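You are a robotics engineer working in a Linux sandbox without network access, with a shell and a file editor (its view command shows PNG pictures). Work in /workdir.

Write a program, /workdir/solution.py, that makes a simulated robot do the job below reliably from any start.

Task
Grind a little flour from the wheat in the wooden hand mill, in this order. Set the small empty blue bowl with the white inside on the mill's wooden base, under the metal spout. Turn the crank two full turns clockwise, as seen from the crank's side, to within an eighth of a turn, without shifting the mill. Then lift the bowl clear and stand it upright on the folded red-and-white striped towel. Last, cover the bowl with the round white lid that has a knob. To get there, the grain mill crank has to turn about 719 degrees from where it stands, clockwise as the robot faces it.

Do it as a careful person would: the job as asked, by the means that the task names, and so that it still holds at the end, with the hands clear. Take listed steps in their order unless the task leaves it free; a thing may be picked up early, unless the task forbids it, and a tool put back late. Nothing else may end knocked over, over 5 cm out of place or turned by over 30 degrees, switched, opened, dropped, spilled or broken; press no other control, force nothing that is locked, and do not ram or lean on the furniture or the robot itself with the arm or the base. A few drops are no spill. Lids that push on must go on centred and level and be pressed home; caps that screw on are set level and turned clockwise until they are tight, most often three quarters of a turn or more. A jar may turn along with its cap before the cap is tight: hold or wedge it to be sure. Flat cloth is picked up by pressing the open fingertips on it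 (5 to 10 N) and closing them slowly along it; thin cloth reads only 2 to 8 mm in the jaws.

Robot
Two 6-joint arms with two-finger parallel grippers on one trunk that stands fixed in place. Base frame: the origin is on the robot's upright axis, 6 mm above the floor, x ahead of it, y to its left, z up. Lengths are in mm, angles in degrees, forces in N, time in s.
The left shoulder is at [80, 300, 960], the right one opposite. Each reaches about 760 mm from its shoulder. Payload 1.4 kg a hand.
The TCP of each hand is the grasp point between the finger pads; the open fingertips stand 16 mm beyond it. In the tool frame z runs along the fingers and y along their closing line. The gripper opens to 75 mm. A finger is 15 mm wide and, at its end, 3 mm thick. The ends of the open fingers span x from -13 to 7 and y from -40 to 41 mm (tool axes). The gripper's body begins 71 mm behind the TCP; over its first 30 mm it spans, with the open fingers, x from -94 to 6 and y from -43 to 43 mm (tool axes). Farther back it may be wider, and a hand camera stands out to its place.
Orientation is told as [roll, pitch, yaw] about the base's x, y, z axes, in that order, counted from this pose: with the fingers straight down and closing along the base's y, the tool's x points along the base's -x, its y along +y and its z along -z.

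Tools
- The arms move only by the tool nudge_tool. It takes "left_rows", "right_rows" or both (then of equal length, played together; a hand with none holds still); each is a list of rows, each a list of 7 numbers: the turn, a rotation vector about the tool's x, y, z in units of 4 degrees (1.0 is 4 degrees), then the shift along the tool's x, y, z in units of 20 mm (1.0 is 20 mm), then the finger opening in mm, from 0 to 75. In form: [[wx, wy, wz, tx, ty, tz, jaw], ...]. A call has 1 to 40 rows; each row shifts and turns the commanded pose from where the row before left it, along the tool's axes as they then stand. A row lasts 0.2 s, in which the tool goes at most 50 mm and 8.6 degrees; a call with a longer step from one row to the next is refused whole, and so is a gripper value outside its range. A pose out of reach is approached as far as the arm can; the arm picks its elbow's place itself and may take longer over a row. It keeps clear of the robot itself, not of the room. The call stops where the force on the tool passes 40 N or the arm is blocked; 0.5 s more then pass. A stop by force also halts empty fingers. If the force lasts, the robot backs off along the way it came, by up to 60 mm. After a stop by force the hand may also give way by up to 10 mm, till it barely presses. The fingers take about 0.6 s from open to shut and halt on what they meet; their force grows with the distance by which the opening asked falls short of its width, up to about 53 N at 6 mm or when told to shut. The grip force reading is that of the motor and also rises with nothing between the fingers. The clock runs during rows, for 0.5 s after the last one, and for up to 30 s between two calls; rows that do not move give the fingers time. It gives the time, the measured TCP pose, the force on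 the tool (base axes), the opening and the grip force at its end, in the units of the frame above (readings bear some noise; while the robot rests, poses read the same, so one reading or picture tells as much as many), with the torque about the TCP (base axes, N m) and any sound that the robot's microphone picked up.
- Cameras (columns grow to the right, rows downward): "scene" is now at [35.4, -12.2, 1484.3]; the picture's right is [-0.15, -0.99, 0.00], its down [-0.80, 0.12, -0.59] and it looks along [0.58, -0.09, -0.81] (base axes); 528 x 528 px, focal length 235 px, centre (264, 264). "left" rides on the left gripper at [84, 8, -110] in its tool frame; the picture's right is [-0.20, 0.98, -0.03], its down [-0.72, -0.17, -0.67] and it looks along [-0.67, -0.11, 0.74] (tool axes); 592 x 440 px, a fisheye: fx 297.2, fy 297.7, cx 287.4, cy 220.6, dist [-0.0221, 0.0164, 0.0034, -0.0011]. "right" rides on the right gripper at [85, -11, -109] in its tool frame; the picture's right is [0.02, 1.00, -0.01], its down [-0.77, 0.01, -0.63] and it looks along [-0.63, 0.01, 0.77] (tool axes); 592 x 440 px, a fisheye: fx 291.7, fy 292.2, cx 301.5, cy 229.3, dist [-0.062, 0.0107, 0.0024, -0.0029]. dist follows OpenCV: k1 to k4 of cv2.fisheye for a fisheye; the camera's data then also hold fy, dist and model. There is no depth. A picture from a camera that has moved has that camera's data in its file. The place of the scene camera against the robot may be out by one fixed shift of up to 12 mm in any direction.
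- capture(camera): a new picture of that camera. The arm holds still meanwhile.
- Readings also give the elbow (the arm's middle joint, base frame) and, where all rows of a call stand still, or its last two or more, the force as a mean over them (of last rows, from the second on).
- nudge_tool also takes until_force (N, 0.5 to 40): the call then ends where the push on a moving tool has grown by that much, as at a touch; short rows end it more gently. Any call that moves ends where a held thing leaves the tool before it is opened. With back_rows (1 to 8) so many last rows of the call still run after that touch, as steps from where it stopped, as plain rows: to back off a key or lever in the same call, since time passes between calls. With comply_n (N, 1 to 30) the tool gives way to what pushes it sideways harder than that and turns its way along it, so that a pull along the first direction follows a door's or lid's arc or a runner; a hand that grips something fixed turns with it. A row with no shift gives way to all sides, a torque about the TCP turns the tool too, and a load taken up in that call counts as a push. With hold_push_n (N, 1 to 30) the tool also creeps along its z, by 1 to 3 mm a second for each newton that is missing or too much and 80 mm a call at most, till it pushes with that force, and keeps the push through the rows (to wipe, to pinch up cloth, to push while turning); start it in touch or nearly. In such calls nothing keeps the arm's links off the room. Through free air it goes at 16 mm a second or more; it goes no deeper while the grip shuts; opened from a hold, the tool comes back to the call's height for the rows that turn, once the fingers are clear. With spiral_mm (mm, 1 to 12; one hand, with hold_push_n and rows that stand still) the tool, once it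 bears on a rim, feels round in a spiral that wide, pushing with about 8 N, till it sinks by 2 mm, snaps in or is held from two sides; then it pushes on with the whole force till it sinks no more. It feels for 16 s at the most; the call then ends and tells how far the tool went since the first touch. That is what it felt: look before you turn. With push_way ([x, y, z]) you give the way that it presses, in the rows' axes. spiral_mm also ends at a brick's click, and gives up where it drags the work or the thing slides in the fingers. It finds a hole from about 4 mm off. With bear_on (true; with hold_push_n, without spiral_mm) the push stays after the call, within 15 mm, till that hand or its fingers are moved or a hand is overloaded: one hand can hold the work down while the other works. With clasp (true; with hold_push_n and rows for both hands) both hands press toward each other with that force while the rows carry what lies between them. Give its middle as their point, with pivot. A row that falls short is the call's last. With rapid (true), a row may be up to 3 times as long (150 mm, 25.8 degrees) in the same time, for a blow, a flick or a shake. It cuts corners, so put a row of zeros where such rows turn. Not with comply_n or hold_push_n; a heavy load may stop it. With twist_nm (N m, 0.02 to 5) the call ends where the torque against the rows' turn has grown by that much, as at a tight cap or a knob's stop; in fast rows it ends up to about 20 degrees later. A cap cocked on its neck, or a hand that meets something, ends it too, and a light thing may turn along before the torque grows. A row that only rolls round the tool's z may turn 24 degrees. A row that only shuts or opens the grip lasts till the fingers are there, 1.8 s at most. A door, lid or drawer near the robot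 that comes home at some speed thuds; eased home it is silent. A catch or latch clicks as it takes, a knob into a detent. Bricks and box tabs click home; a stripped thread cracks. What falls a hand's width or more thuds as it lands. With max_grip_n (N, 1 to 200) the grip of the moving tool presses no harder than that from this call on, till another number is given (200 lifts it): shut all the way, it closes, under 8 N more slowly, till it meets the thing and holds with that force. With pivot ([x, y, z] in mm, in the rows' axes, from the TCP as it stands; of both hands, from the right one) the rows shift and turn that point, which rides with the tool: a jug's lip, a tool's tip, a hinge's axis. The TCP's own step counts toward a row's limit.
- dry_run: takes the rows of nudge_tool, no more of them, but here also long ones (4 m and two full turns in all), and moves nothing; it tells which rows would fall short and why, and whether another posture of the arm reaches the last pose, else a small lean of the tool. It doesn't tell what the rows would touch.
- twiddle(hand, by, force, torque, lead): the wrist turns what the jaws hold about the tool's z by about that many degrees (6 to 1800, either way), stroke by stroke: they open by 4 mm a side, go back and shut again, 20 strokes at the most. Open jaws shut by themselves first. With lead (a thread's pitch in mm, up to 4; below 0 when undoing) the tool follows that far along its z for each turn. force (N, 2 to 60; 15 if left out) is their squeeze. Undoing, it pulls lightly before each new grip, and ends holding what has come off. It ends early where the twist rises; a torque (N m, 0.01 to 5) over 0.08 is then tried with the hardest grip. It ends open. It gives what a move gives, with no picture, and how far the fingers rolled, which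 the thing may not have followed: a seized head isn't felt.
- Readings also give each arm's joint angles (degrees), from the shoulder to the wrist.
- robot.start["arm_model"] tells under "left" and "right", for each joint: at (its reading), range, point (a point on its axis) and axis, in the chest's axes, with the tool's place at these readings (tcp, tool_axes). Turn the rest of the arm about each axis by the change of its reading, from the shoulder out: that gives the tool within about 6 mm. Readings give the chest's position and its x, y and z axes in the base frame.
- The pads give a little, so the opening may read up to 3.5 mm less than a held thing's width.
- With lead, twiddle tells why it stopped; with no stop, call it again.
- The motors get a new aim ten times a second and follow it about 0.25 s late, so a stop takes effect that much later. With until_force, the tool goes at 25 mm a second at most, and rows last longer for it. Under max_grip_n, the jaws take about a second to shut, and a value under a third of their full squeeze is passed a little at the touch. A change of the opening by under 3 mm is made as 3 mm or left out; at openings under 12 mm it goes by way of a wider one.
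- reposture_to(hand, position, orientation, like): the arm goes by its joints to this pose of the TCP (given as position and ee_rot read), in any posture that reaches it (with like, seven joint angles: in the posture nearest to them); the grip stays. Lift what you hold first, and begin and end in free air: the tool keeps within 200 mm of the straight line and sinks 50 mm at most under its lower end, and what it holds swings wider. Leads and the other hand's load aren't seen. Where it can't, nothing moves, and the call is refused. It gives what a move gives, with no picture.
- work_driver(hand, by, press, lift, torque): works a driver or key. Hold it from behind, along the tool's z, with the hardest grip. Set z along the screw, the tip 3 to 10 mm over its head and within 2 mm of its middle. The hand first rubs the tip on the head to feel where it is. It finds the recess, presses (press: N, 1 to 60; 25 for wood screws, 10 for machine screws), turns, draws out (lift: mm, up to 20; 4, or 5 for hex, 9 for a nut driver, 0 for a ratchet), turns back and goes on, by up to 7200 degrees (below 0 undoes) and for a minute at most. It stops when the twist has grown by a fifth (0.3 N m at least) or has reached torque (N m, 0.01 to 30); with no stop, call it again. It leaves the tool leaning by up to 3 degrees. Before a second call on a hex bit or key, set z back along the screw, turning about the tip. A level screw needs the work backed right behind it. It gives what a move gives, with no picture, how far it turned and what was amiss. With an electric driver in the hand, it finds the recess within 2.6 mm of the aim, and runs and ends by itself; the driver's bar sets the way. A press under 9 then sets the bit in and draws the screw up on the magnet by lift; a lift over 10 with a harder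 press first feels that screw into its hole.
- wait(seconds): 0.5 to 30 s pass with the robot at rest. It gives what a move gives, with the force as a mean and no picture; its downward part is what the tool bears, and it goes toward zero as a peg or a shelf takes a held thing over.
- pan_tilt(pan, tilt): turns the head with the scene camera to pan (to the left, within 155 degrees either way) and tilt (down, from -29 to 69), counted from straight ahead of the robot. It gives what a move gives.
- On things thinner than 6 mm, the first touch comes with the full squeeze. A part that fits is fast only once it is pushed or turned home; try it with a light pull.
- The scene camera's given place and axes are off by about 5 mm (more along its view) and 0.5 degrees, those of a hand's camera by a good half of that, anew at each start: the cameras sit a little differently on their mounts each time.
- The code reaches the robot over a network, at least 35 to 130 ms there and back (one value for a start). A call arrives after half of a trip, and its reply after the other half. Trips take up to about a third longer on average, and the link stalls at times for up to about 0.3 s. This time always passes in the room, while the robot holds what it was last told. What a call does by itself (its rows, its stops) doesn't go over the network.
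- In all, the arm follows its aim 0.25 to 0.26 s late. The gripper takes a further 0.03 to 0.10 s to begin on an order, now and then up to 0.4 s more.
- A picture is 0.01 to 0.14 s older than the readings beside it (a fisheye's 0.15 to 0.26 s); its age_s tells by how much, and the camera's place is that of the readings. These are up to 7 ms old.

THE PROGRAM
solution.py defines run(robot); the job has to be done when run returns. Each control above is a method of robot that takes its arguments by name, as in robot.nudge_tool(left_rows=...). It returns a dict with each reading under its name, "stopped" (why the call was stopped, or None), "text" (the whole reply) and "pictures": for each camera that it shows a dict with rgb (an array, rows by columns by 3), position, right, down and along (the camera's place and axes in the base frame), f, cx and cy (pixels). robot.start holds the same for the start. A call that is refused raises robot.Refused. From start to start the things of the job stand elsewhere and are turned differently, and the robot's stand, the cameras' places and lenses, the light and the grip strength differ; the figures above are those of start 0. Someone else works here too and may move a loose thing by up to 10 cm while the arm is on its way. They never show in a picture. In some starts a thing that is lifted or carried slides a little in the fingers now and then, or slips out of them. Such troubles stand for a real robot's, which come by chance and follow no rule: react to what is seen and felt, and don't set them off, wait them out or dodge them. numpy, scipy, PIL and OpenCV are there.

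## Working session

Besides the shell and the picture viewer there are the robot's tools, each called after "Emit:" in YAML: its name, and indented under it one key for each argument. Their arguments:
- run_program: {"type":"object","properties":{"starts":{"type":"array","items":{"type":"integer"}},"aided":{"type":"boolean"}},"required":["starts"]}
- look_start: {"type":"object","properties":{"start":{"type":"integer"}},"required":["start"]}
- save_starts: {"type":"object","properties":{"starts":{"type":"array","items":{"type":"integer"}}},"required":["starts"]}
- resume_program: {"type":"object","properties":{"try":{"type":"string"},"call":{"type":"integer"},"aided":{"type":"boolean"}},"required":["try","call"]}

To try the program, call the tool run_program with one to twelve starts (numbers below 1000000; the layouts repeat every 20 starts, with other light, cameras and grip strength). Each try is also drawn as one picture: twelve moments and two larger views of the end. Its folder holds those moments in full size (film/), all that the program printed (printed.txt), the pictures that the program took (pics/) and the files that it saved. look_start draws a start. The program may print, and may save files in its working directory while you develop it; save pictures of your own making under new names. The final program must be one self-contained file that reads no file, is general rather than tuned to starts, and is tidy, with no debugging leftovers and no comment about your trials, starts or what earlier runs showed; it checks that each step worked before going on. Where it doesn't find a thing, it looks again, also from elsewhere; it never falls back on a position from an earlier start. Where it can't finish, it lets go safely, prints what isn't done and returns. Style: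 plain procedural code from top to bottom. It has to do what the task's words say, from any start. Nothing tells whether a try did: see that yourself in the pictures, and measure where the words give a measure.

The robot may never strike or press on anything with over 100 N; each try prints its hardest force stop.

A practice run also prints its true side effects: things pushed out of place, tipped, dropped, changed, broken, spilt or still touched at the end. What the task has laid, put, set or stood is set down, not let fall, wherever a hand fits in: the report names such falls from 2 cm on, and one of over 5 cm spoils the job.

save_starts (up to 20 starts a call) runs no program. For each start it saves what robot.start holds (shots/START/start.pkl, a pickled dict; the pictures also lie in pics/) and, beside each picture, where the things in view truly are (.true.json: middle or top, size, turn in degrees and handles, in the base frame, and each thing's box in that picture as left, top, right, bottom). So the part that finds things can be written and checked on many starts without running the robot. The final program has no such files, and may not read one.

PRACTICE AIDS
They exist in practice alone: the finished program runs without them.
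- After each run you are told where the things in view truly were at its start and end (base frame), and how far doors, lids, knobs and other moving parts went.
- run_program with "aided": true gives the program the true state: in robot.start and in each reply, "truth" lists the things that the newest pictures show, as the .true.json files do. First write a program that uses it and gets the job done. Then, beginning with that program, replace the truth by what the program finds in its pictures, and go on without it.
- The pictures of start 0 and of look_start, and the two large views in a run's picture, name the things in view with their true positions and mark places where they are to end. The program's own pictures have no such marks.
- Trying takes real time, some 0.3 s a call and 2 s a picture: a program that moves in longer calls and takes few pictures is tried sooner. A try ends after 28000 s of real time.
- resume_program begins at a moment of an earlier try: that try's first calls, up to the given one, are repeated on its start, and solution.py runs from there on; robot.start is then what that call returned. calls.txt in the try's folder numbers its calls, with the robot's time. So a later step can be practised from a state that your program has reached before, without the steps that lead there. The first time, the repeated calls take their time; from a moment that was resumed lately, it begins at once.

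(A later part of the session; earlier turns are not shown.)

```bash
cd /workdir && cat src/b2_find.py src/c_move.py
```

```text
# ---------------------------------------------------------------- matching shapes to pictures

def outline(job, name, eye, spacing=6):
    """Short lines (line, end, xyz) that run round a thing's parts where the eye can see their
    outlines, and for each the colour of its part."""
    around = turn("z", np.arange(5, 360, 10))[:, :, 0]
    lines, colours = [], []
    for colour, origin, axes, core, profile in PARTS[name]:
        if colour is None:
            continue
        rings = [around * radius + np.sign(around) * [*core, 0] + height * UP
                 for height, radius in profile]
        rays = point_of(job, name, origin + np.vstack(rings) @ axes.T) - eye
        sight = rays.mean(axis=0)
        right = np.cross(sight, UP)
        plane = rays @ np.transpose([right, np.cross(unit(sight), right)]) / (rays @ sight)[:, None]
        hull = cv2.convexHull(plane.astype(np.float32), returnPoints=False)
        corners = rays[np.append(hull, hull[0])]
        way = length(sight) * np.append(0, length(np.diff(unit(corners), axis=0)).cumsum())
        steps = np.linspace(0, way[-1], int(way[-1] / spacing) + 6)
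        loop = eye + np.column_stack([np.interp(steps, way, column) for column in corners.T])
        lines += zip(loop[:-1], loop[1:])
        colours += [colour] * (len(loop) - 1)
    lines = np.array(lines)
    between = lines[:, 0] + np.linspace(0.05, 1, 50)[:, None, None] ** 2 * (eye - lines[:, 0])
    in_sight = distance_to(job, job.things, between).min(axis=0) > -0.7
    return lines[in_sight], np.array(colours)[in_sight]


def agreement(view, lines, colours):
    """How well each of the lines (trial, line, end, xyz) lies on an edge of its colour."""
    ends = project(view, lines)
    middle = (ends[:, :, 0] + ends[:, :, 1]) / 2
    x, y = np.moveaxis(unit(ends[:, :, 1] - ends[:, :, 0]), -1, 0)
    edge = sample(view.soft_edges, middle)
    inward = (1.2 * view.blur + 0.5) * np.stack([-y, x], axis=-1)
    inside, outside = (sample(view.soft_colours, middle + way) for way in (inward, -inward))
    contrast = np.einsum("tlc,lc->tl", (inside - outside)[..., :3], colours)
    return (edge[..., 0] * (x * x - y * y) + edge[..., 1] * 2 * x * y
            + inside[..., 3] * outside[..., 3] * contrast / np.hypot(1.5, contrast))


def displaced(points, pivot, moves):
    """The points after each of the moves: a shift, and a rotation vector about the pivot."""
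    turned = (points - pivot).reshape(-1, 3) @ rotation(-moves[:, 3:])
    return (turned + pivot + moves[:, None, :3]).reshape(len(moves), *points.shape)


def fit(job, view, names, shifts, turns=(0, 0, 0), about=None):
    """Moves the named things together to where their outlines lie on the picture's edges.

    They may be off by about shifts along the base's axes, and by turns about the axes of the
    pose 'about' or of the first of them. Gives the mean agreement of the outlines in the picture.
    """
    pivot, frame = about or job.things[names[0]]
    freedom = block_diag(np.diag(shifts), np.diag(turns) @ frame.T)
    doubt = np.hypot(max(shifts), 1.5 * max(turns)) / length(job.things[names[0]][0] - view.eye)
    rounds = [(1500, np.inf)]
    moved = np.zeros(6)
    for blur in np.geomspace(np.clip(0.35 * doubt * view.focal[0], 1.5, 14), 0.9, 5):
        lines, colours = map(np.concatenate, zip(*[outline(job, name, view.eye) for name in names]))
        if len(lines) == 0:
            return 0.0
        ends = project(view, lines)
        shown = sample(view.clear, ends).min(axis=1)
        across = unit(ends[:, 1] - ends[:, 0])[:, ::-1] * [1, -1] * shown[:, None]
        nudged = project(view, displaced(lines[:, 0], pivot, freedom / 10))
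        slopes = 10 * ((nudged - ends[:, 0]) * across).sum(axis=2) / blur
        stiffness = slopes @ slopes.T / (shown.sum() + 1)
        focus(view, blur)
        best = np.zeros(6)
        for count, reach in rounds + [(70, 0.6), (70, 0.4), (70, 0.25)]:
            wide = np.isinf(reach)
            scatter = np.linalg.inv(stiffness / reach ** 2 + (1 if wide else 3) * np.eye(6))
            trials = job.random.multivariate_normal(best, scatter, count) * freedom.any(axis=1)
            trials[0] = best
            scores = agreement(view, displaced(lines, pivot, trials @ freedom), colours).sum(axis=1)
            order = np.argsort(length(moved + trials) ** 2 - scores)
            best = trials[order[:1 if wide else 6]].mean(axis=0)
        rounds = []
        moved += best
        way, spin = np.split(best @ freedom, 2)
        for name in names:
            position, axes = job.things[name]
            job.things[name] = compose((pivot + way, rotation(spin)), (position - pivot, axes))
    return scores.max() / max(shown.sum(), 30)


def recognise(job, view, names, least, shifts, turns=(0, 0, 0), about=None):
    """Fits things, more widely while they agree poorly. Below the least agreement, they stay."""
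    known = job.things
    best, best_things = least, known
    for widening in (1, 1.5, 2.2):
        job.things = dict(known)
        quality = fit(job, view, names, *widening * np.array([shifts, turns]), about)
        if quality > best:
            best, best_things = quality, job.things
        if best > 0.6:
            break
    job.things = best_things
    return best_things is not known


# ---------------------------------------------------------------- finding things

def likeness(job, view, name, moves=np.zeros((1, 6)), leeway=1.0):
    """How well, from 0 to 1, a thing's top has its colours after each of the moves."""
    centre, radius = PATCH[name]
    spiral = turn("z", 137.5 * np.arange(60))[:, :, 0] * np.sqrt(np.arange(60) / 60)[:, None]
    spots = point_of(job, name, centre + radius / leeway * spiral)
    colours = sample(view.lab, project(view, displaced(spots, job.things[name][0], moves)))
    (light, red, yellow), spread = colours.mean(axis=1).T, colours.std(axis=1).T
    if name == "mill":
        return (yellow > 5) & (red > -6 - 0.4 * yellow)
    if name == "towel":
        return (red > 6) & (yellow < red + 18) & (spread[0] > 8) & (spread[1] > 5)
    white = (light > 45) & (np.hypot(red, yellow) < 21) & (spread[2] < 7 * leeway)
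    plain = np.clip(1.45 - np.hypot(*spread[1:]) / 7, 0, 1)
    return white * (spread[0] > 3) * plain if name == "lid" else white


def search(job, view, name, heights):
    """The likeliest poses of a thing anywhere on the counter, its foot at one of the heights."""
    headings = {"mill": range(-30, 61, 15), "towel": range(-90, 90, 15)}.get(name, [0])
    far, bearing = np.transpose(list(product(range(330, 1100, 14), np.arange(-90, 70, 1.2))))
    places = far[:, None] * turn("z", bearing)[:, :, 0]
    focus(view, 3)
    hits = []
    for height, heading in product(heights, headings):
        below_eye = view.eye * FLAT + height * UP
        job.things[name] = ahead, axes = below_eye + [650, 0, 0], turn("z", heading)
        moves = np.hstack([below_eye + places - ahead, bearing[:, None] * UP])
        moves = moves[likeness(job, view, name, moves, 1.3) > 0.5]
        if len(moves):
            lines, colours = outline(SimpleNamespace(things={name: (ahead, axes)}, scale=job.scale),
                                     name, view.eye, 14)
            scores = agreement(view, displaced(lines, ahead, moves), colours).mean(axis=1)
            hits += [(scores[k], ahead + moves[k, :3], turn("z", heading + moves[k, 5]))
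                     for k in np.argsort(-scores)[:80]]
    hits.sort(key=itemgetter(0), reverse=True)
    poses = []
    while hits and len(poses) < 7:
        poses.append(hits[0][1:])
        hits = [hit for hit in hits if length(hit[1] - poses[-1][0]) > 40]
    return poses


def rest(job, view, name):
    """Slides a thing along its line of sight until it stands on whatever lies beneath it."""
    position, axes = job.things[name]
    supports = {"bowl": ["mill", "towel"], "lid": ["bowl", "mill", "towel"]}.get(name, [])
    for support in [*filter(job.things.get, supports), None]:
        height = job.counter if support is None else point_of(job, support, TOP[support] * UP)[2]
        foot = view.eye + (position - view.eye) * (height - view.eye[2]) / (position - view.eye)[2]
        if support is None or distance_to(job, [support], foot - 4 * UP) < 0:
            job.things[name] = foot, axes
            return


def best_of(job, view, name, poses, searched=True):
    """Fits a thing from each of the poses. Gives the best (agreement, pose)."""
    measured = "crank" in job.things
    others = job.things.keys() - {name}
    turns = (0, 0, 6 if name in ("mill", "towel") else 0)
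    results = [(0.0, None)]
    for pose in poses:
        job.things[name] = pose
        quality = fit(job, view, [name], (10, 10, 4 if measured else 12), turns)
        if measured:
            rest(job, view, name)
            quality = fit(job, view, [name], (3, 3, 0), turns)
        if searched:
            free = distance_to(job, others & {"lid"}, point_of(job, name, 8 * UP)) > 5
            quality *= free * likeness(job, view, name)[0]
        results.append((quality, job.things[name]))
    return max(results, key=itemgetter(0))


def find(job, view, name, strictness):
    """Finds a thing in a scene picture, rather where it is expected than anywhere else."""
    enough = strictness * PLAINLY_SEEN[name]
    known = dict(job.things)
    quality, pose = best_of(job, view, name, [known[name]] if name in known else [], False)
    if quality < enough:
        heights = job.counter + np.array([0, 60] if name == "lid" else [0])
        anywhere = best_of(job, view, name, search(job, view, name, heights))
        quality, pose = max((1.25 * quality, pose), anywhere, key=itemgetter(0))
    job.things = known
    if quality >= enough:
        job.things[name] = pose
    return quality >= enough


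def measure_workplace(job, view, strictness):
    """Finds the mill anew, and by its apparent size the scale and the counter's height."""
    above_floor = view.eye[2] - FLOOR
    heights = view.eye[2] + COUNTER_HEIGHT - above_floor / np.linspace(0.92, 1.08, 6)
    quality, pose = best_of(job, view, "mill", search(job, view, "mill", heights))
    job.things = {}
    if quality < strictness * PLAINLY_SEEN["mill"]:
        return False
    job.scale = above_floor / (COUNTER_HEIGHT + view.eye[2] - pose[0][2])
    job.things["mill"] = view.eye + job.scale * (pose[0] - view.eye), pose[1]
    job.counter = job.things["mill"][0][2]
    return True


def see_crank(job, view, least, doubt):
    """Measures the crank's angle, which may be off by about doubt. False if it isn't seen."""
    set_crank(job, job.crank)
    seen = recognise(job, view, ["crank"], least, (1, 1, 1), (doubt, 0, 0))
    set_crank(job, crank_angle(job, point_of(job, "crank", [0, -CRANK_RADIUS, 0])))
    return seen


def find_all(job, view, strictness):
    """Finds the things in a scene picture. A bowl that the lid hides keeps its noted place."""
    if not (job.things or measure_workplace(job, view, strictness)):
        return False
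    if not (find(job, view, "mill", strictness)
            and (see_crank(job, view, 0.6, 8) or see_crank(job, view, 0.5 * strictness, 60))
            and find(job, view, "lid", strictness)):
        return False
    if "bowl" in job.things:
        above = job.things["lid"][0] - job.things["bowl"][0]
        if length(above * FLAT) < 45 and above[2] > 30:
            return True
    return find(job, view, "bowl", strictness) and find(job, view, "towel", strictness)


# ---------------------------------------------------------------- where the arms are

def read_pose(job, arm):
    """The pose of a hand as its motors read it."""
    axes = Rotation.from_euler("xyz", job.reply[arm.name + "_ee_rot"], degrees=True).as_matrix()
    return np.array(job.reply[arm.name + "_position"], float), axes @ FINGERS_DOWN


def posture(job, arm):
    """An arm's joint angles, corrected by what its camera has shown."""
    return inverse(ARM_BASE[arm.name], *read_pose(job, arm))[0] + arm.bias


def tool_pose(job, arm):
    positions, axes, _ = forward(arm.base, posture(job, arm))
    return positions[0], axes[0]


def holds(job, arm, name):
    low, high = GRIP_WIDTH[name]
    return low < job.reply[arm.name + "_width"] < high


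def load_pose(job, arm):
    return compose(tool_pose(job, arm), relative(arm.grasp, (np.zeros(3), STANDING)))


def calibrate(job, arm, position, axes):
    """Changes an arm's model as little as it takes to put the tool where it is seen to be."""
    steps = np.vstack([np.zeros(9), np.diag(MODEL_DOUBT) / 100])
    for _ in range(3):
        positions, frames, _ = forward(arm.base + steps[:, :3], posture(job, arm) + steps[:, 3:])
        misses = np.hstack([position - positions, rotation_vector(axes @ frames.mT)])
        change = misses[0] @ np.linalg.pinv(misses[0] - misses) @ steps
        arm.base, arm.bias = arm.base + change[:3], arm.bias + change[3:]


def look(job, arm, target, doubt):
    """Corrects an arm's grasp, its model and the target's place by the hand's camera.

    The hand may be off by about doubt. False if the load is lost or the target is not there.
    """
    view, tool = hand_view(job, arm), tool_pose(job, arm)
    if arm.load:
        if not holds(job, arm, arm.load):
            return False
        job.things[arm.load] = load_pose(job, arm)
        # Seen from so low, the load is shaded and mirrors the room, so its colours count less.
        faded = SimpleNamespace(**dict(vars(view), lab=0.3 * view.lab))
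        recognise(job, faded, [arm.load], 0.3, (4, 4, 4), (5, 5, 5), tool)
        arm.grasp = relative(job.things[arm.load], tool)
    known = dict(job.things)
    names = [target] + [name for name in known if name not in (target, arm.load)]
    skew = 1.2 if arm.bias.any() else 3
    if not recognise(job, view, names, 0.3, [doubt] * 3, [skew] * 3, tool):
        return False
    seen_tool = compose(known[target], relative(job.things[target], tool))
    view.eye, view.axes = compose(seen_tool, relative(tool, (view.eye, view.axes)))
    job.things = known
    if arm.load:
        job.things[arm.load] = compose(seen_tool, relative(tool, known[arm.load]))
    if target == "crank":
        see_crank(job, view, 0.25, 5)
    elif not recognise(job, view, [target], 0.28 if arm.load else 0.42, (4, 4, 2)):
        return False
    calibrate(job, arm, *seen_tool)
    return True


# ---------------------------------------------------------------- keeping clear

def arm_balls(job, arm, joints, jaw):
    """Centres (posture, ball, xyz) and radii of balls that cover the arm, hand and load."""
    position, axes, (shoulder, elbow, wrist, hand_root) = forward(arm.base, joints)
    finger = FINGER_BALLS + [0, jaw / 2, 0, 0]
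    balls = [*finger, *finger * [1, -1, 1, 1], *BODY_BALLS, [*arm.lens, 17]]
    if arm.load and jaw == 0:
        around = turn("z", np.arange(0, 360, 30))[:, :, 0]
        for (height, radius), way in product(PARTS[arm.load][0][-1], around):
            point = job.scale * (radius * way + height * UP)
            balls.append([*(point - arm.grasp[0]) @ arm.grasp[1], 0])
    balls = np.array(balls)
    motor = hand_root - 60 * (axes @ turn("z", -np.atleast_2d(joints)[:, 5]))[:, :, 0]
    links = [(shoulder + 2 * elbow) / 3, elbow, (2 * elbow + wrist) / 3, (elbow + 2 * wrist) / 3,
             wrist, motor]
    centres = np.hstack([position[:, None] + balls[:, :3] @ axes.mT, np.stack(links, axis=1)])
    return centres, np.append(balls[:, 3], [42.0] * len(links))


def clearance(job, arm, joints, jaw, leave_out):
    """For each posture, the least gap to the counter, the things on it and the other hand."""
    centres, radii = arm_balls(job, arm, joints, jaw)
    position, axes = tool_pose(job, job.arms[arm is job.arms[0]])
    gaps = [centres[..., 2] - job.counter, length(centres - position + axes @ [25, 0, 75]) - 105,
            distance_to(job, job.things.keys() - {leave_out}, centres)]
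    return (np.min(gaps, axis=0) - radii).min(axis=1)


def awkwardness(job, arm, positions, axes, name):
    """A cost for each tool pose at a thing; 1000 or more where it is out of reach or collides."""
    joints = inverse(arm.base, positions, axes)
    room = slack(joints - arm.bias)
    gap = clearance(job, arm, joints, OPENING[name], name)
    return (1000.0 * ((room < 0) | (gap < 0)) + 0.025 * np.maximum(18 - room, 0) ** 2
            + 0.08 * np.maximum(14 - gap, 0) ** 2 + (joints[:, 4:] ** 2).sum(axis=1) / 1500)


# ---------------------------------------------------------------- moving

def play(job, arm, path, **options):
    """Sends an arm through postures, one to a row. False if it stopped on the way."""
    as_read = np.vstack([posture(job, arm), path]) - arm.bias
    positions, axes, _ = forward(ARM_BASE[arm.name], as_read)
    turns = rotation_vector(axes[:-1].mT @ axes[1:])
    shifts = np.einsum("nji,nj->ni", axes[:-1], np.diff(positions, axis=0))
    rows = np.column_stack([turns / 4, shifts / 20, np.full(len(turns), arm.jaw)]).round(5).tolist()
    for first in range(0, len(rows), 40):
        options[arm.name + "_rows"] = rows[first:first + 40]
        try:
            job.reply = job.robot.nudge_tool(**options)
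            trouble = job.reply["stopped"]
        except job.robot.Refused as refusal:
            trouble = refusal
        if trouble:
            print(f"The {arm.name} arm stopped: {trouble}")
            return False
    return True


def glide(job, arm, position, axes, step=10):
    """Moves a hand along a straight line, by at most step in a row."""
    start, start_axes = tool_pose(job, arm)
    swing = rotation_vector(start_axes.T @ axes)
    count = int(max(length(position - start) / step, length(swing) / 6)) + 1
    part = np.arange(1, count + 1)[:, None] / count
    return play(job, arm, inverse(arm.base, start + part * (position - start),
                                  start_axes @ rotation(part * swing)))


def shift(job, arm, way, step=10):
    position, axes = tool_pose(job, arm)
    return glide(job, arm, position + way, axes, step)


def trim(job, arm, position, within, sag=0):
    """Makes up for how far friction leaves the hand off a position. It may lie low by sag."""
    for attempt in range(4):
        short = position - tool_pose(job, arm)[0]
        short[2] -= np.clip(short[2], 0, sag)
        if attempt == 3 or length(short) < within:
            return length(short) < within + 8
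        if not shift(job, arm, unit(short) * min(0.7 * length(short), 12), 4):
            return False


def set_jaw(job, arm, opening, force=200):
    """Opens or shuts the fingers where the hand stands."""
    arm.jaw = opening
    play(job, arm, [posture(job, arm)] * 3, max_grip_n=force)


def joint_path(arm, corners):
    """Postures, one to a row, along straight lines in joint space."""
    path = []
    for start, end in zip(corners[:-1], corners[1:]):
        positions, axes, _ = forward(arm.base, np.linspace(start, end, 9))
        way = 8 * length(np.diff(positions, axis=0)).max()
        swing = 8 * length(rotation_vector(axes[:-1].mT @ axes[1:])).max()
        count = int(max(way / 22, swing / 6, np.abs(end - start).max() / 6)) + 1
        path.append(np.linspace(start, end, count + 1)[1:])
    return np.vstack(path)


def travel(job, arm, end):
    """Takes an arm to a posture by a way that keeps clear, and keeps its load level."""
    limits = JOINT_LOW + arm.bias, JOINT_HIGH + arm.bias
    start, end = ends = np.vstack([posture(job, arm), np.clip(end, *limits)])
    end_positions, end_axes, _ = forward(arm.base, ends)
    margin = 24 if arm.load else 50
    at_ends = clearance(job, arm, ends, arm.jaw, arm.load) - 2
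    ways = []
    for attempt in range(150):
        corners = [start, end]
        if attempt:
            parts = job.random.uniform([[0], [0.5]], [[0.5], [1]])
            via, via_axes, _ = forward(arm.base, start + parts * (end - start))
            inward = unit((arm.base - via) * FLAT)
            lift, draw, side = job.random.uniform(0, 15 + attempt, (3, 2, 1))
            via += lift * UP + draw * inward + (side - side.mean()) * np.cross(UP, inward)
            corners[1:1] = np.clip(inverse(arm.base, via, via_axes), *limits)
        path = joint_path(arm, corners)
        positions, axes, _ = forward(arm.base, path)
        needed = (at_ends + 0.15 * length(positions[:, None] - end_positions)).min(axis=1)
        gaps = clearance(job, arm, path, arm.jaw, arm.load)
        lack = max(*np.minimum(needed, margin) - gaps, 0)
        if arm.load:
            lean = lean_of(axes @ end_axes[0].T)
            lack += max(lean.max() - lean[-1] - 8, 0)
        ways.append((len(path) + 4 * lack, path))
        if lack == 0:
            break
    return play(job, arm, min(ways, key=itemgetter(0))[1])


def raise_hands(job):
    """Lifts both hands from beside the counter to above its height, close to the robot."""
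    for arm in job.arms:
        position, axes = tool_pose(job, arm)
        glide(job, arm, arm.base + 215 * unit((position - arm.base) * FLAT) + 75 * UP, axes, 25)


def park(job, arm, sights, rank):
    """Folds an arm up where it hides little of the given points from the scene camera."""
    postures = np.array([[swing, *fold, 0, 0] for swing in range(-45, 46, 15)
                         for fold in ((-45, 120, 60), (-60, 135, 25), (-68, 150, 0))], float)
    centres, radii = arm_balls(job, arm, postures, 75)
    offsets = centres - job.eye
    angles = np.arccos(np.clip(unit(offsets) @ unit(sights - job.eye).T, -1, 1))
    free = np.degrees(angles.min(axis=2) - radii / length(offsets)).min(axis=1)
    outward = np.sign(arm.base[1]) * postures[:, 0]
    merit = (np.minimum(free, 16) - 0.03 * np.abs(outward - 15)
             - np.maximum(50 - clearance(job, arm, postures, 75, None), 0))
    chosen = postures[np.argsort(-merit)[rank]]
    if np.abs(chosen - posture(job, arm)).max() > 8:
        travel(job, arm, chosen)
```

```bash
cd /workdir && cat src/d_steps.py; cat dev/moved.py dev/stub.py dev/build.sh dev/ed.py dev/lib.py
```

```text
# ---------------------------------------------------------------- planning grasps

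def stand_off(job, axes, back, aside, up):
    """A way back from where the tool points, out from under the spout, and up."""
    return up * UP + aside * job.things["mill"][1][:, 1] - back * unit(axes[..., 2] * FLAT)


def grasps(job, name):
    """Tool poses in a thing's own frame that hold it, each with a cost."""
    found = []
    for tilt in range(25, 74, 3):
        axes = turn("y", -tilt) @ FINGERS_DOWN
        cost = ((tilt - 46) / 12) ** 2
        if name == "lid":
            found.append((cost, (job.scale * KNOB_HEIGHT * UP - axes @ KNOB_IN_HAND, axes)))
            continue
        for side in (1, -1):
            wall = np.array([0, side * BOWL_WALL, TOP["bowl"]]) * job.scale - 11 * UP
            found.append((cost, (wall, turn("x", -side * BOWL_FLARE) @ axes)))
    return found


def reach_for(job, arm, name, grasp, foot, support, near=None):
    """The best (cost, tool pose) that has a round thing's foot at a point, with the given grasp.

    The thing may be turned about its own axis. If it is to be set on a support, it may also be
    tipped a little where the reach demands it. 'near' favours an orientation of the tool.
    """
    spin, tip = np.transpose(list(product(range(0, 360, 4), range(0, 25 if support else 1, 3))))
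    heading = np.degrees(np.arctan2(grasp[1][1, 2], grasp[1][0, 2]))
    allowance = tip[:, None] * (turn("z", spin) @ [-0.4, 0, 0.3])
    positions = foot + turn("z", spin - heading) @ grasp[0] + allowance
    axes = turn("z", spin) @ turn("y", -tip) @ turn("z", -heading) @ grasp[1]
    cost = np.full(len(spin), 3000.0)
    able = slack(inverse(arm.base, positions, axes) - arm.bias) > 0
    if able.any():
        stops = [positions[able] + stand_off(job, axes[able], *way)
                 for way in [(0, 0, 0), RETREAT, *STAND_OFFS[support]]]
        cost[able] = 0.3 * tip[able] + 0.05 * tip[able] ** 2 + np.max(
            [awkwardness(job, arm, stop, axes[able], name) for stop in stops], axis=0)
    if near is not None:
        cost += 0.25 * length(rotation_vector(near.T @ axes))
    best = np.argmin(cost)
    return cost[best], (positions[best], axes[best])


def place_on(job, support):
    """The point of a support on which a load's foot is to stand."""
    return point_of(job, support, [*job.spots[support], TOP[support]])


def plan_transfer(job, name, foot, support):
    """The (cost, arm, grasp) that best suits both picking a thing up and setting it down."""
    plans = []
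    for arm, (cost, grasp) in product(job.arms, grasps(job, name)):
        cost += reach_for(job, arm, name, grasp, job.things[name][0], None)[0]
        if not plans or cost < min(plan[0] for plan in plans):
            plans.append((cost + reach_for(job, arm, name, grasp, foot, support)[0], arm, grasp))
    return min(plans, key=itemgetter(0))


def choose_towel_spot(job):
    """Picks the spot nearest to the towel's middle that both bowl and lid can be brought to."""
    middle, axes = job.things["towel"]
    ways = [(unit((arm.base - middle) * FLAT) @ axes)[:2] for arm in job.arms]
    spots = [np.zeros(2)] + [far * way for far in (14, 27, 38) for way in [*ways, unit(sum(ways))]]
    least = np.inf
    for spot in spots:
        foot = point_of(job, "towel", [*spot, TOP["towel"]])
        cost = (length(spot) / 12) ** 3
        if cost + 3 < least:
            cost += plan_transfer(job, "bowl", foot, "towel")[0]
            cost += plan_transfer(job, "lid", foot + job.scale * TOP["bowl"] * UP, "bowl")[0]
            if cost < least:
                least, job.spots["towel"] = cost, spot


# ---------------------------------------------------------------- picking up and setting down

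def approach(job, arm, name, support=None):
    """Nears a thing, or brings it near its support, looking again and again.

    Gives the tool pose at which to grip it or let it go; None if something is amiss.
    """
    axes = None
    for stage in range(5):
        foot = place_on(job, support) if support else job.things[name][0]
        cost, (position, axes) = reach_for(job, arm, name, arm.grasp, foot, support, axes)
        if cost >= 2000:
            return None
        hover = position + stand_off(job, axes, *STAND_OFFS[support][stage > 0])
        if stage == 4 or stage > 1 and length(hover - tool_pose(job, arm)[0]) < 9:
            return position, axes
        if not travel(job, arm, inverse(arm.base, hover, axes)):
            return None
        trim(job, arm, hover, 5 if stage else 10)
        if not look(job, arm, support or name, 6 if stage or support else 15):
            return None


def grip(job, arm, name, position, axes):
    """Comes down on a thing and shuts the fingers on it."""
    above = position + 32 * UP
    if not (glide(job, arm, above, axes) and trim(job, arm, above, 5)
            and glide(job, arm, position, axes, 5) and trim(job, arm, position, 2.5, 6)):
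        return False
    set_jaw(job, arm, 0, SQUEEZE[name])
    return holds(job, arm, name)


def lower(job, arm, position, axes):
    """Lowers a load that should rest with the tool at about this pose, until it does rest:
    the hand then sinks no more, or the wrist gives way."""
    glide(job, arm, position + 20 * UP, axes, 5)
    pressed, free_lean = 0, lean_of(tool_pose(job, arm)[1])
    for _ in range(14):
        before = tool_pose(job, arm)[0]
        if not shift(job, arm, 0.7 * (position - before) * FLAT - 5 * UP, 3):
            return
        after, after_axes = tool_pose(job, arm)
        height, sunk = (after - position)[2], (before - after)[2]
        pressed = pressed + 5 - sunk if sunk < 2.5 else 0
        bent = pressed > 0 and height < 6 and free_lean - lean_of(after_axes) > 1.6
        if bent or pressed > np.clip(2 + 2 * height, 3, 20):
            break
    shift(job, arm, 5 * UP)


def transfer(job, name, support):
    """Picks a thing up and sets it on a support, or else back where it stood."""
    _, arm, arm.grasp = plan_transfer(job, name, place_on(job, support), support)
    arm.jaw = OPENING[name]
    origin = approach(job, arm, name)
    if origin is None:
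        return
    if grip(job, arm, name, *origin):
        arm.load, origin, model = name, tool_pose(job, arm), (arm.base, arm.bias)
        arm.grasp = relative((job.things[name][0], origin[1] @ arm.grasp[1].T), origin)
        lifted = origin[0] + 22 * UP
        goal = (shift(job, arm, 22 * UP, 6) and trim(job, arm, lifted, 5) and holds(job, arm, name)
                and approach(job, arm, name, support))
        if not goal:
            job.reply = job.robot.wait(seconds=1)
        if not goal and holds(job, arm, name):
            goal, (arm.base, arm.bias) = origin, model
            travel(job, arm, inverse(arm.base, lifted, origin[1]))
        if holds(job, arm, name):
            lower(job, arm, *goal)
        job.things[name] = load_pose(job, arm)[0], STANDING
    arm.load = None
    set_jaw(job, arm, OPENING[name])
    shift(job, arm, stand_off(job, tool_pose(job, arm)[1], *RETREAT))


def survey(job):
    """Folds the arms away and finds all the things with the scene camera."""
    for attempt, glance in enumerate((0, 15, -15, 0)):
        if attempt:
            job.reply = job.robot.pan_tilt(pan=job.pan + glance, tilt=job.tilt)
        sights = [position for position, _ in job.things.values()]
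        if len(sights) < len(PARTS):
            sights += list(turn("z", job.pan + np.arange(-20, 31, 10)) @ [680, 0, job.counter])
        for arm in sorted(job.arms, key=lambda arm: -length(tool_pose(job, arm)[0] - arm.base)):
            park(job, arm, np.array(sights), 2 * attempt)
        if find_all(job, scene_view(job), 1 - 0.1 * attempt):
            return True
    return False


def stands_on(job, name, support, extra=0):
    off = length((job.things[name][0] - place_on(job, support)) * FLAT)
    return off < LEEWAY[support] + extra


def put(job, name, support):
    """Sets a thing on a support until the scene camera shows it standing there."""
    for extra in (4, 0, 2, 4, 4):
        if stands_on(job, name, support, extra):
            return True
        if support == "towel":
            choose_towel_spot(job)
        if support == "bowl" and not put(job, "bowl", "towel"):
            return False
        transfer(job, name, support)
        if not survey(job):
            return False
    return stands_on(job, name, support, 4)


# ---------------------------------------------------------------- grinding

def stroke_poses(job, style, start, end):
    """Tool poses that hold the crank's handle and roll with it from one angle to another."""
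    tilt, roll = style
    angles = np.linspace(start, end, int(abs(end - start) / 5) + 2)
    frames = job.things["mill"][1] @ turn("x", angles)
    axes = frames @ turn("x", roll - (start + end) / 2) @ turn("y", -tilt) @ FINGERS_DOWN
    handles = job.things["crank"][0] - CRANK_RADIUS * job.scale * frames[:, :, 1]
    return handles - axes @ HANDLE_IN_HAND, axes


def plan_crank(job):
    """The (cost, arm, style) that best suits strokes all round the crank's circle."""
    back = -70 * job.things["mill"][1][:, 0]
    plans = []
    for arm, style in product(job.arms, product(range(45, 81, 5), range(-30, 31, 15))):
        strokes = [stroke_poses(job, style, start, start + 90)
                   for start in job.crank + np.arange(0, 360, 90)]
        strokes += [(positions[[0, -1]] + back, axes[[0, -1]]) for positions, axes in strokes[::3]]
        cost = awkwardness(job, arm, *map(np.concatenate, zip(*strokes)), "crank").max()
        plans.append((cost + ((style[0] - 62) / 10) ** 2, arm, style))
    return min(plans, key=itemgetter(0))


def stroke(job, arm, style, end):
    """Grips the crank's handle, turns it on to an angle and lets go."""
    positions, axes = stroke_poses(job, style, job.crank, end)
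    if not glide(job, arm, positions[0], axes[0], 12):
        return False
    look(job, arm, "crank", 7)
    positions, axes = stroke_poses(job, style, job.crank, end)
    if not trim(job, arm, positions[0], 2.5):
        return False
    set_jaw(job, arm, 0, SQUEEZE["crank"])
    turned = False
    if holds(job, arm, "crank"):
        start, start_axes = tool_pose(job, arm)
        path = inverse(arm.base, positions - positions[0] + start, axes @ axes[0].T @ start_axes)
        turned = play(job, arm, path[1:]) and holds(job, arm, "crank")
        position, axes = tool_pose(job, arm)
        set_crank(job, crank_angle(job, position + axes @ HANDLE_IN_HAND))
    set_jaw(job, arm, OPENING["crank"])
    return turned


def work_crank(job, goal):
    """Turns the crank toward an angle in strokes of about a quarter of a turn."""
    _, arm, style = plan_crank(job)
    arm.jaw = OPENING["crank"]
    axle = job.things["mill"][1][:, 0]
    ends = np.linspace(job.crank, goal, int(abs(goal - job.crank) / 95) + 2)[1:]
    for back, doubt in ((115, 15), (65, 6)):
        positions, axes = stroke_poses(job, style, job.crank, ends[0])
        if not (travel(job, arm, inverse(arm.base, positions[0] - back * axle, axes[0]))
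                and look(job, arm, "crank", doubt)):
            return
    find(job, scene_view(job), "bowl", 1)
    if not stands_on(job, "bowl", "mill", 10):
        return
    for end in ends:
        if not stroke(job, arm, style, end):
            break
    shift(job, arm, -70 * axle)


def grind(job):
    """Turns the crank twice round, until the scene camera shows it where it began."""
    goal, place = job.crank + 720, job.things["mill"][0]
    for _ in range(5):
        if not put(job, "bowl", "mill"):
            return False
        work_crank(job, goal)
        if not survey(job):
            return False
        if length(job.things["mill"][0] - place) > 10:
            print("Not as asked: the mill has shifted.")
        if abs(job.crank - goal) < 25:
            return True
    return False


# ---------------------------------------------------------------- the job

def run(robot):
    pan, tilt = robot.start["head pan, tilt"]
    pictures = robot.start["pictures"]
    job = SimpleNamespace(
        robot=robot, reply=robot.start, random=np.random.default_rng(0), pan=pan, tilt=tilt,
        eye=np.array(pictures["scene"]["position"]), things={}, crank=0.0, scale=1.0,
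        counter=FLOOR + COUNTER_HEIGHT, spots=dict.fromkeys(TOP, (0, 0)),
        arms=[SimpleNamespace(name=name, base=base, bias=np.zeros(6), jaw=75.0,
                              load=None, grasp=None) for name, base in ARM_BASE.items()])
    for arm in job.arms:
        position, axes = read_pose(job, arm)
        arm.lens = (pictures[arm.name]["position"] - position) @ axes

    raise_hands(job)
    if not survey(job):
        print("Not done: nothing was begun, as not all of mill, bowl, towel and lid were found.")
    elif not put(job, "bowl", "mill"):
        print("Not done: setting the bowl under the spout, and all that follows it.")
    elif not grind(job):
        print("Not done: the two turns of the crank, standing the bowl on the towel, covering it.")
    elif not put(job, "bowl", "towel"):
        print("Not done: standing the bowl on the towel, and covering it.")
    elif not put(job, "lid", "bowl"):
        print("Not done: covering the bowl.")
    else:
        print("The flour is ground, and the bowl stands covered on the towel.")
_approach2=approach; DONE=set()
def approach(job,arm,name,support=None):
    t=support or name
    if t!='mill' and (name,support) not in DONE:
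        DONE.add((name,support)); r=np.random.default_rng(int(job.scale*1e6)+len(DONE))
        d=turn('z',r.uniform(0,360))[:,0]*(r.uniform(20,45) if support=='bowl' else r.uniform(30,100))
        job.things[t]=job.things[t][0]+d,job.things[t][1]; print('DISPLACED',t,d)
    return _approach2(job,arm,name,support)


import pickle, time, io, contextlib, copy
NAMES={'bowl':'prep bowl','lid':'cereal dispenser lid','towel':'folded tea towel','mill':'grain mill'}
LOG=[]; TR={}; LAST={}; FITS=[]; CALLS=[]
np.set_printoptions(precision=1,suppress=True,linewidth=200)
def true_foot(job,name):
    t=TR.get(NAMES.get(name))
    if t is None: return np.full(3,np.nan)
    if name=='mill': return t['centre']-turn('z',t['yaw']-180)@[0,-60,131]*t['size'][2]/262
    if name=='towel': return np.array([*t['centre'][:2],true_foot(job,'mill')[2]])
    return t['centre']-UP*t['size'][2]/2
def snap(job):
    d={k:v for k,v in vars(job).items() if k not in('robot','random')}
    d['reply']={k:v for k,v in job.reply.items() if k not in('pictures','truth','text')}
    return copy.deepcopy(d)
_fit=fit
def fit(job,view,names,*a,**k):
    q=_fit(job,view,names,*a,**k); FITS.append(f"{'all' if len(names)>1 else names[0]} {q:.2f}"); return q
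_look=look
def look(job,arm,target,*a):
    before=snap(job); FITS.clear(); t=time.process_time(); b=copy.deepcopy(arm)
    ok=_look(job,arm,target,*a); before['reply']=snap(job)['reply']
    LOG.append(dict(kind='look',doubt=a,job=before,after=snap(job),arm=arm.name,target=target,picture=LAST['picture'],truth=dict(TR),ok=ok,call=len(CALLS)))
    p0,a0=tool_pose(job,b); p1,a1=tool_pose(job,arm); extra=''
    if arm.load:
        lp=load_pose(job,arm); h={'bowl':25,'lid':22}[arm.load]*job.scale
        est=lp[0]+h*(lp[1][:,2]-UP)-job.things[target][0]
        extra=f" | rel err {est-(true_foot(job,arm.load)-true_foot(job,target))} lean {lean_of(lp[1]):.0f}/{TR.get(NAMES[arm.load],{}).get('tilt')}"
    print(f" [{len(LOG)-1}@{len(CALLS)}] look {arm.name} {target} {ok} {', '.join(FITS)} d {p1-p0} r {rotation_vector(a1@a0.T)}"+(f" crank {before['crank']:.0f}>{job.crank:.0f}/{TR.get('grain mill crank',{}).get('now')}" if target=='crank' else '')+extra,f'{time.process_time()-t:.1f}s')
    return ok
_find_all=find_all
def find_all(job,view,k=1):
    before=snap(job); FITS.clear(); t=time.process_time(); ok=_find_all(job,view,k)
    LOG.append(dict(kind='scene',job=before,after=snap(job),picture=LAST['picture'],truth=dict(TR),ok=ok,call=len(CALLS)))
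    best={}
    for f in FITS: best[f.split()[0]]=max(best.get(f.split()[0],0),float(f.split()[1]))
    print(f"[{len(LOG)-1}@{len(CALLS)}] scene {ok} s {job.scale:.3f} crank {job.crank:.0f}/{TR.get('grain mill crank',{}).get('now')} {best.get('crank')}",*[f"{n} {best.get(n)} {(job.things[n][0]-np.nan_to_num(true_foot(job,n))).round()}" for n in NAMES if n in job.things],len(FITS),f'{time.process_time()-t:.1f}s')
    return ok
_plan_transfer=plan_transfer
def plan_transfer(job,name,foot,support):
    r=_plan_transfer(job,name,foot,support); LAST['plan']=f"{name}>{support} {r[1].name} cost {r[0]:.1f} tilt {180-lean_of(r[2][1]):.0f} side {r[2][0][1]:.0f} spot {np.array(job.spots.get(support,0))}"; return r
_approach=approach
def approach(job,arm,name,support=None):
    if not support: print(LAST['plan'])
    r=_approach(job,arm,name,support)
    print(' approach',None if r is None else (inverse(arm.base,*r)[0]-arm.bias).round(),'' if r is None else f'tip {lean_of(r[1]@arm.grasp[1].T):.0f} gap {clearance(job,arm,inverse(arm.base,*r),OPENING[name],name)[0]:.0f}','bias',arm.base-ARM_BASE[arm.name],arm.bias); return r
_grip=grip
def grip(job,arm,name,position,axes):
    ok=_grip(job,arm,name,position,axes); p,a=tool_pose(job,arm); print(f' @{len(CALLS)} grip',ok,job.reply[arm.name+'_width'],p-position,rotation_vector(a@axes.T)); return ok
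_lower=lower
def lower(job,arm,position,axes):
    n=len(CALLS); r=_lower(job,arm,position,axes)
    print(f' @{len(CALLS)} lower',*[(tool_pose(SimpleNamespace(reply=c[2]),arm)[0]-position).round() for c in CALLS[n:]],rotation_vector(tool_pose(job,arm)[1]@axes.T)); return r
_plan_crank=plan_crank
def plan_crank(job):
    r=_plan_crank(job); print('crank',r[1].name,round(r[0],1),r[2]); return r
_stroke=stroke
def stroke(job,arm,style,end):
    ok=_stroke(job,arm,style,end); c=CALLS[-2][2]
    print(f'   stroke {ok} {end:.0f} felt {job.crank:.0f} w',CALLS[-3][2].get(arm.name+'_width'),c.get(arm.name+'_width'),'F',c.get(arm.name+'_wrist_force'),'mill',true_foot(job,'mill')[:2]); return ok
_run=run
def run(robot):
    TR.update({t['name']:t for t in robot.start.get('truth',[])})
    class Spy:
        start=robot.start; Refused=robot.Refused
        def __getattr__(s,name):
            def call(**k):
                r=getattr(robot,name)(**k)
                CALLS.append((name,copy.deepcopy(k),{a:b for a,b in r.items() if a not in('pictures','truth')}))
                if 'heard' in r['text'].lower() or 'sound' in r['text'].lower(): print('  SOUND @',len(CALLS),[l for l in r['text'].splitlines() if 'heard' in l.lower() or 'sound' in l.lower()])
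                if name=='capture':
                    TR.update({t['name']:t for t in r.get('truth',[])}); LAST['picture']=r['pictures'][k['camera']]
                return r
            return call
    buf=io.StringIO()
    try:
        with contextlib.redirect_stdout(buf): _run(Spy())
    finally:
        pickle.dump((LOG,CALLS),open('log.pkl','wb')); open('trace.txt','w').write(buf.getvalue())
        print(buf.getvalue().splitlines()[-1][:200],len(CALLS),'calls',round(time.process_time()),'s cpu')
cd /workdir; cat src/a_head.py src/b_see.py src/b2_find.py src/c_move.py src/d_steps.py > solution.py
[ "$1" = final ] || cat dev/stub.py >> solution.py
python -m py_compile solution.py && wc solution.py
def sub(f,a,b,new):
    s=open(f).read(); i=s.index(a); j=s.index(b,i); open(f,'w').write(s[:i]+new+s[j:])
def rep(f,a,b):
    s=open(f).read(); assert a in s,a; open(f,'w').write(s.replace(a,b))
A,B,B2,C,D=[f'/workdir/src/{n}.py' for n in('a_head','b_see','b2_find','c_move','d_steps')]
import sys,pickle,glob,time; sys.path.insert(0,'dev')
exec(''.join(open(f'src/{f}.py').read() for f in('a_head','b_see','b2_find','c_move','d_steps')))
np.set_printoptions(precision=1,suppress=True,linewidth=200)
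NAMES={'bowl':'prep bowl','lid':'cereal dispenser lid','towel':'folded tea towel','mill':'grain mill'}
def true_pose(TR,name,s,counter):
    t=TR[NAMES[name]]
    if name=='mill':
        F=turn('z',t['yaw']-180); return t['centre']-F@[0,-60,131]*s,F
    if name=='towel':
        c=np.array(t['corners']); d=c[2]-c[1] if length(c[2]-c[1])>length(c[1]-c[0]) else c[1]-c[0]
        return np.array([*t['centre'][:2],counter]),turn('z',(np.degrees(np.arctan2(d[1],d[0]))+120)%180-120)
    return t['centre']-UP*t['size'][2]/2,np.eye(3)
def draw(job,v,text='',k=1,centre=None,size=None):
    im=cv2.resize((255*(cv2.cvtColor(v.lab,cv2.COLOR_Lab2BGR).clip(0,1))**.8).astype(np.uint8),None,fx=k,fy=k,interpolation=cv2.INTER_CUBIC)
    focus(v,.9)
    for name in job.things:
        L,C=outline(job,name,v.eye,5 if v.dist else 9)
        if not len(L): continue
        a=agreement(v,L[None],C)[0]
        for u,g in zip(project(v,L.mean(1)),a):
            if g!=0: cv2.circle(im,tuple((((u+.5)*k-.5)*8).astype(int).tolist()),11 if v.dist else 7,(0,255,0) if g>.25 else (255,0,255),-1,shift=3)
    if centre is not None: im=cv2.getRectSubPix(im,size,tuple(np.round(project(v,centre)*k)+.5))
    if v.dist: im=im[::-1,::-1].copy()
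    cv2.putText(im,text,(3,14),0,.5,(0,255,255),1); return im
def sheet(T,cols,sc=1,out='dev/t.png'):
    T=[cv2.resize(t,T[0].shape[1::-1]) for t in T]
    while len(T)%cols:T.append(T[0]*0)
    cv2.imwrite(out,cv2.resize(np.vstack([np.hstack(T[i:i+cols]) for i in range(0,len(T),cols)]),None,fx=sc,fy=sc,interpolation=cv2.INTER_AREA))
def entry(l,seed=0):
    v=SimpleNamespace(**l['view']); v.clear=v.clear.astype(np.float32); v.lab=cv2.cvtColor(v.rgb.astype(np.float32)/255,cv2.COLOR_RGB2Lab); v.edges=edge_field(v)
    job=SimpleNamespace(things=dict(l['things']),scale=l['scale'],counter=l['counter'],crank=l['crank'],random=np.random.default_rng(seed),reply=l['reply'],skew=l['skew'],lens=l.get('lens'),jaw=l.get('jaw'))
    return job,v

import copy
def load_log(run):
    return pickle.load(open(glob.glob(f'runs/{run}')[0]+'/log.pkl','rb'))
def revive(l,key='job',seed=0):
    job=SimpleNamespace(**copy.deepcopy(l[key])); job.random=np.random.default_rng(seed)
    job.robot=SimpleNamespace(wait=lambda **k:job.reply,capture=lambda camera:{'pictures':{camera:l['picture']}})
    arm=next((a for a in job.arms if a.name==l.get('arm')),None)
    return job,arm
def view_for(job,arm): return hand_view(job,arm) if arm else scene_view(job)
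```

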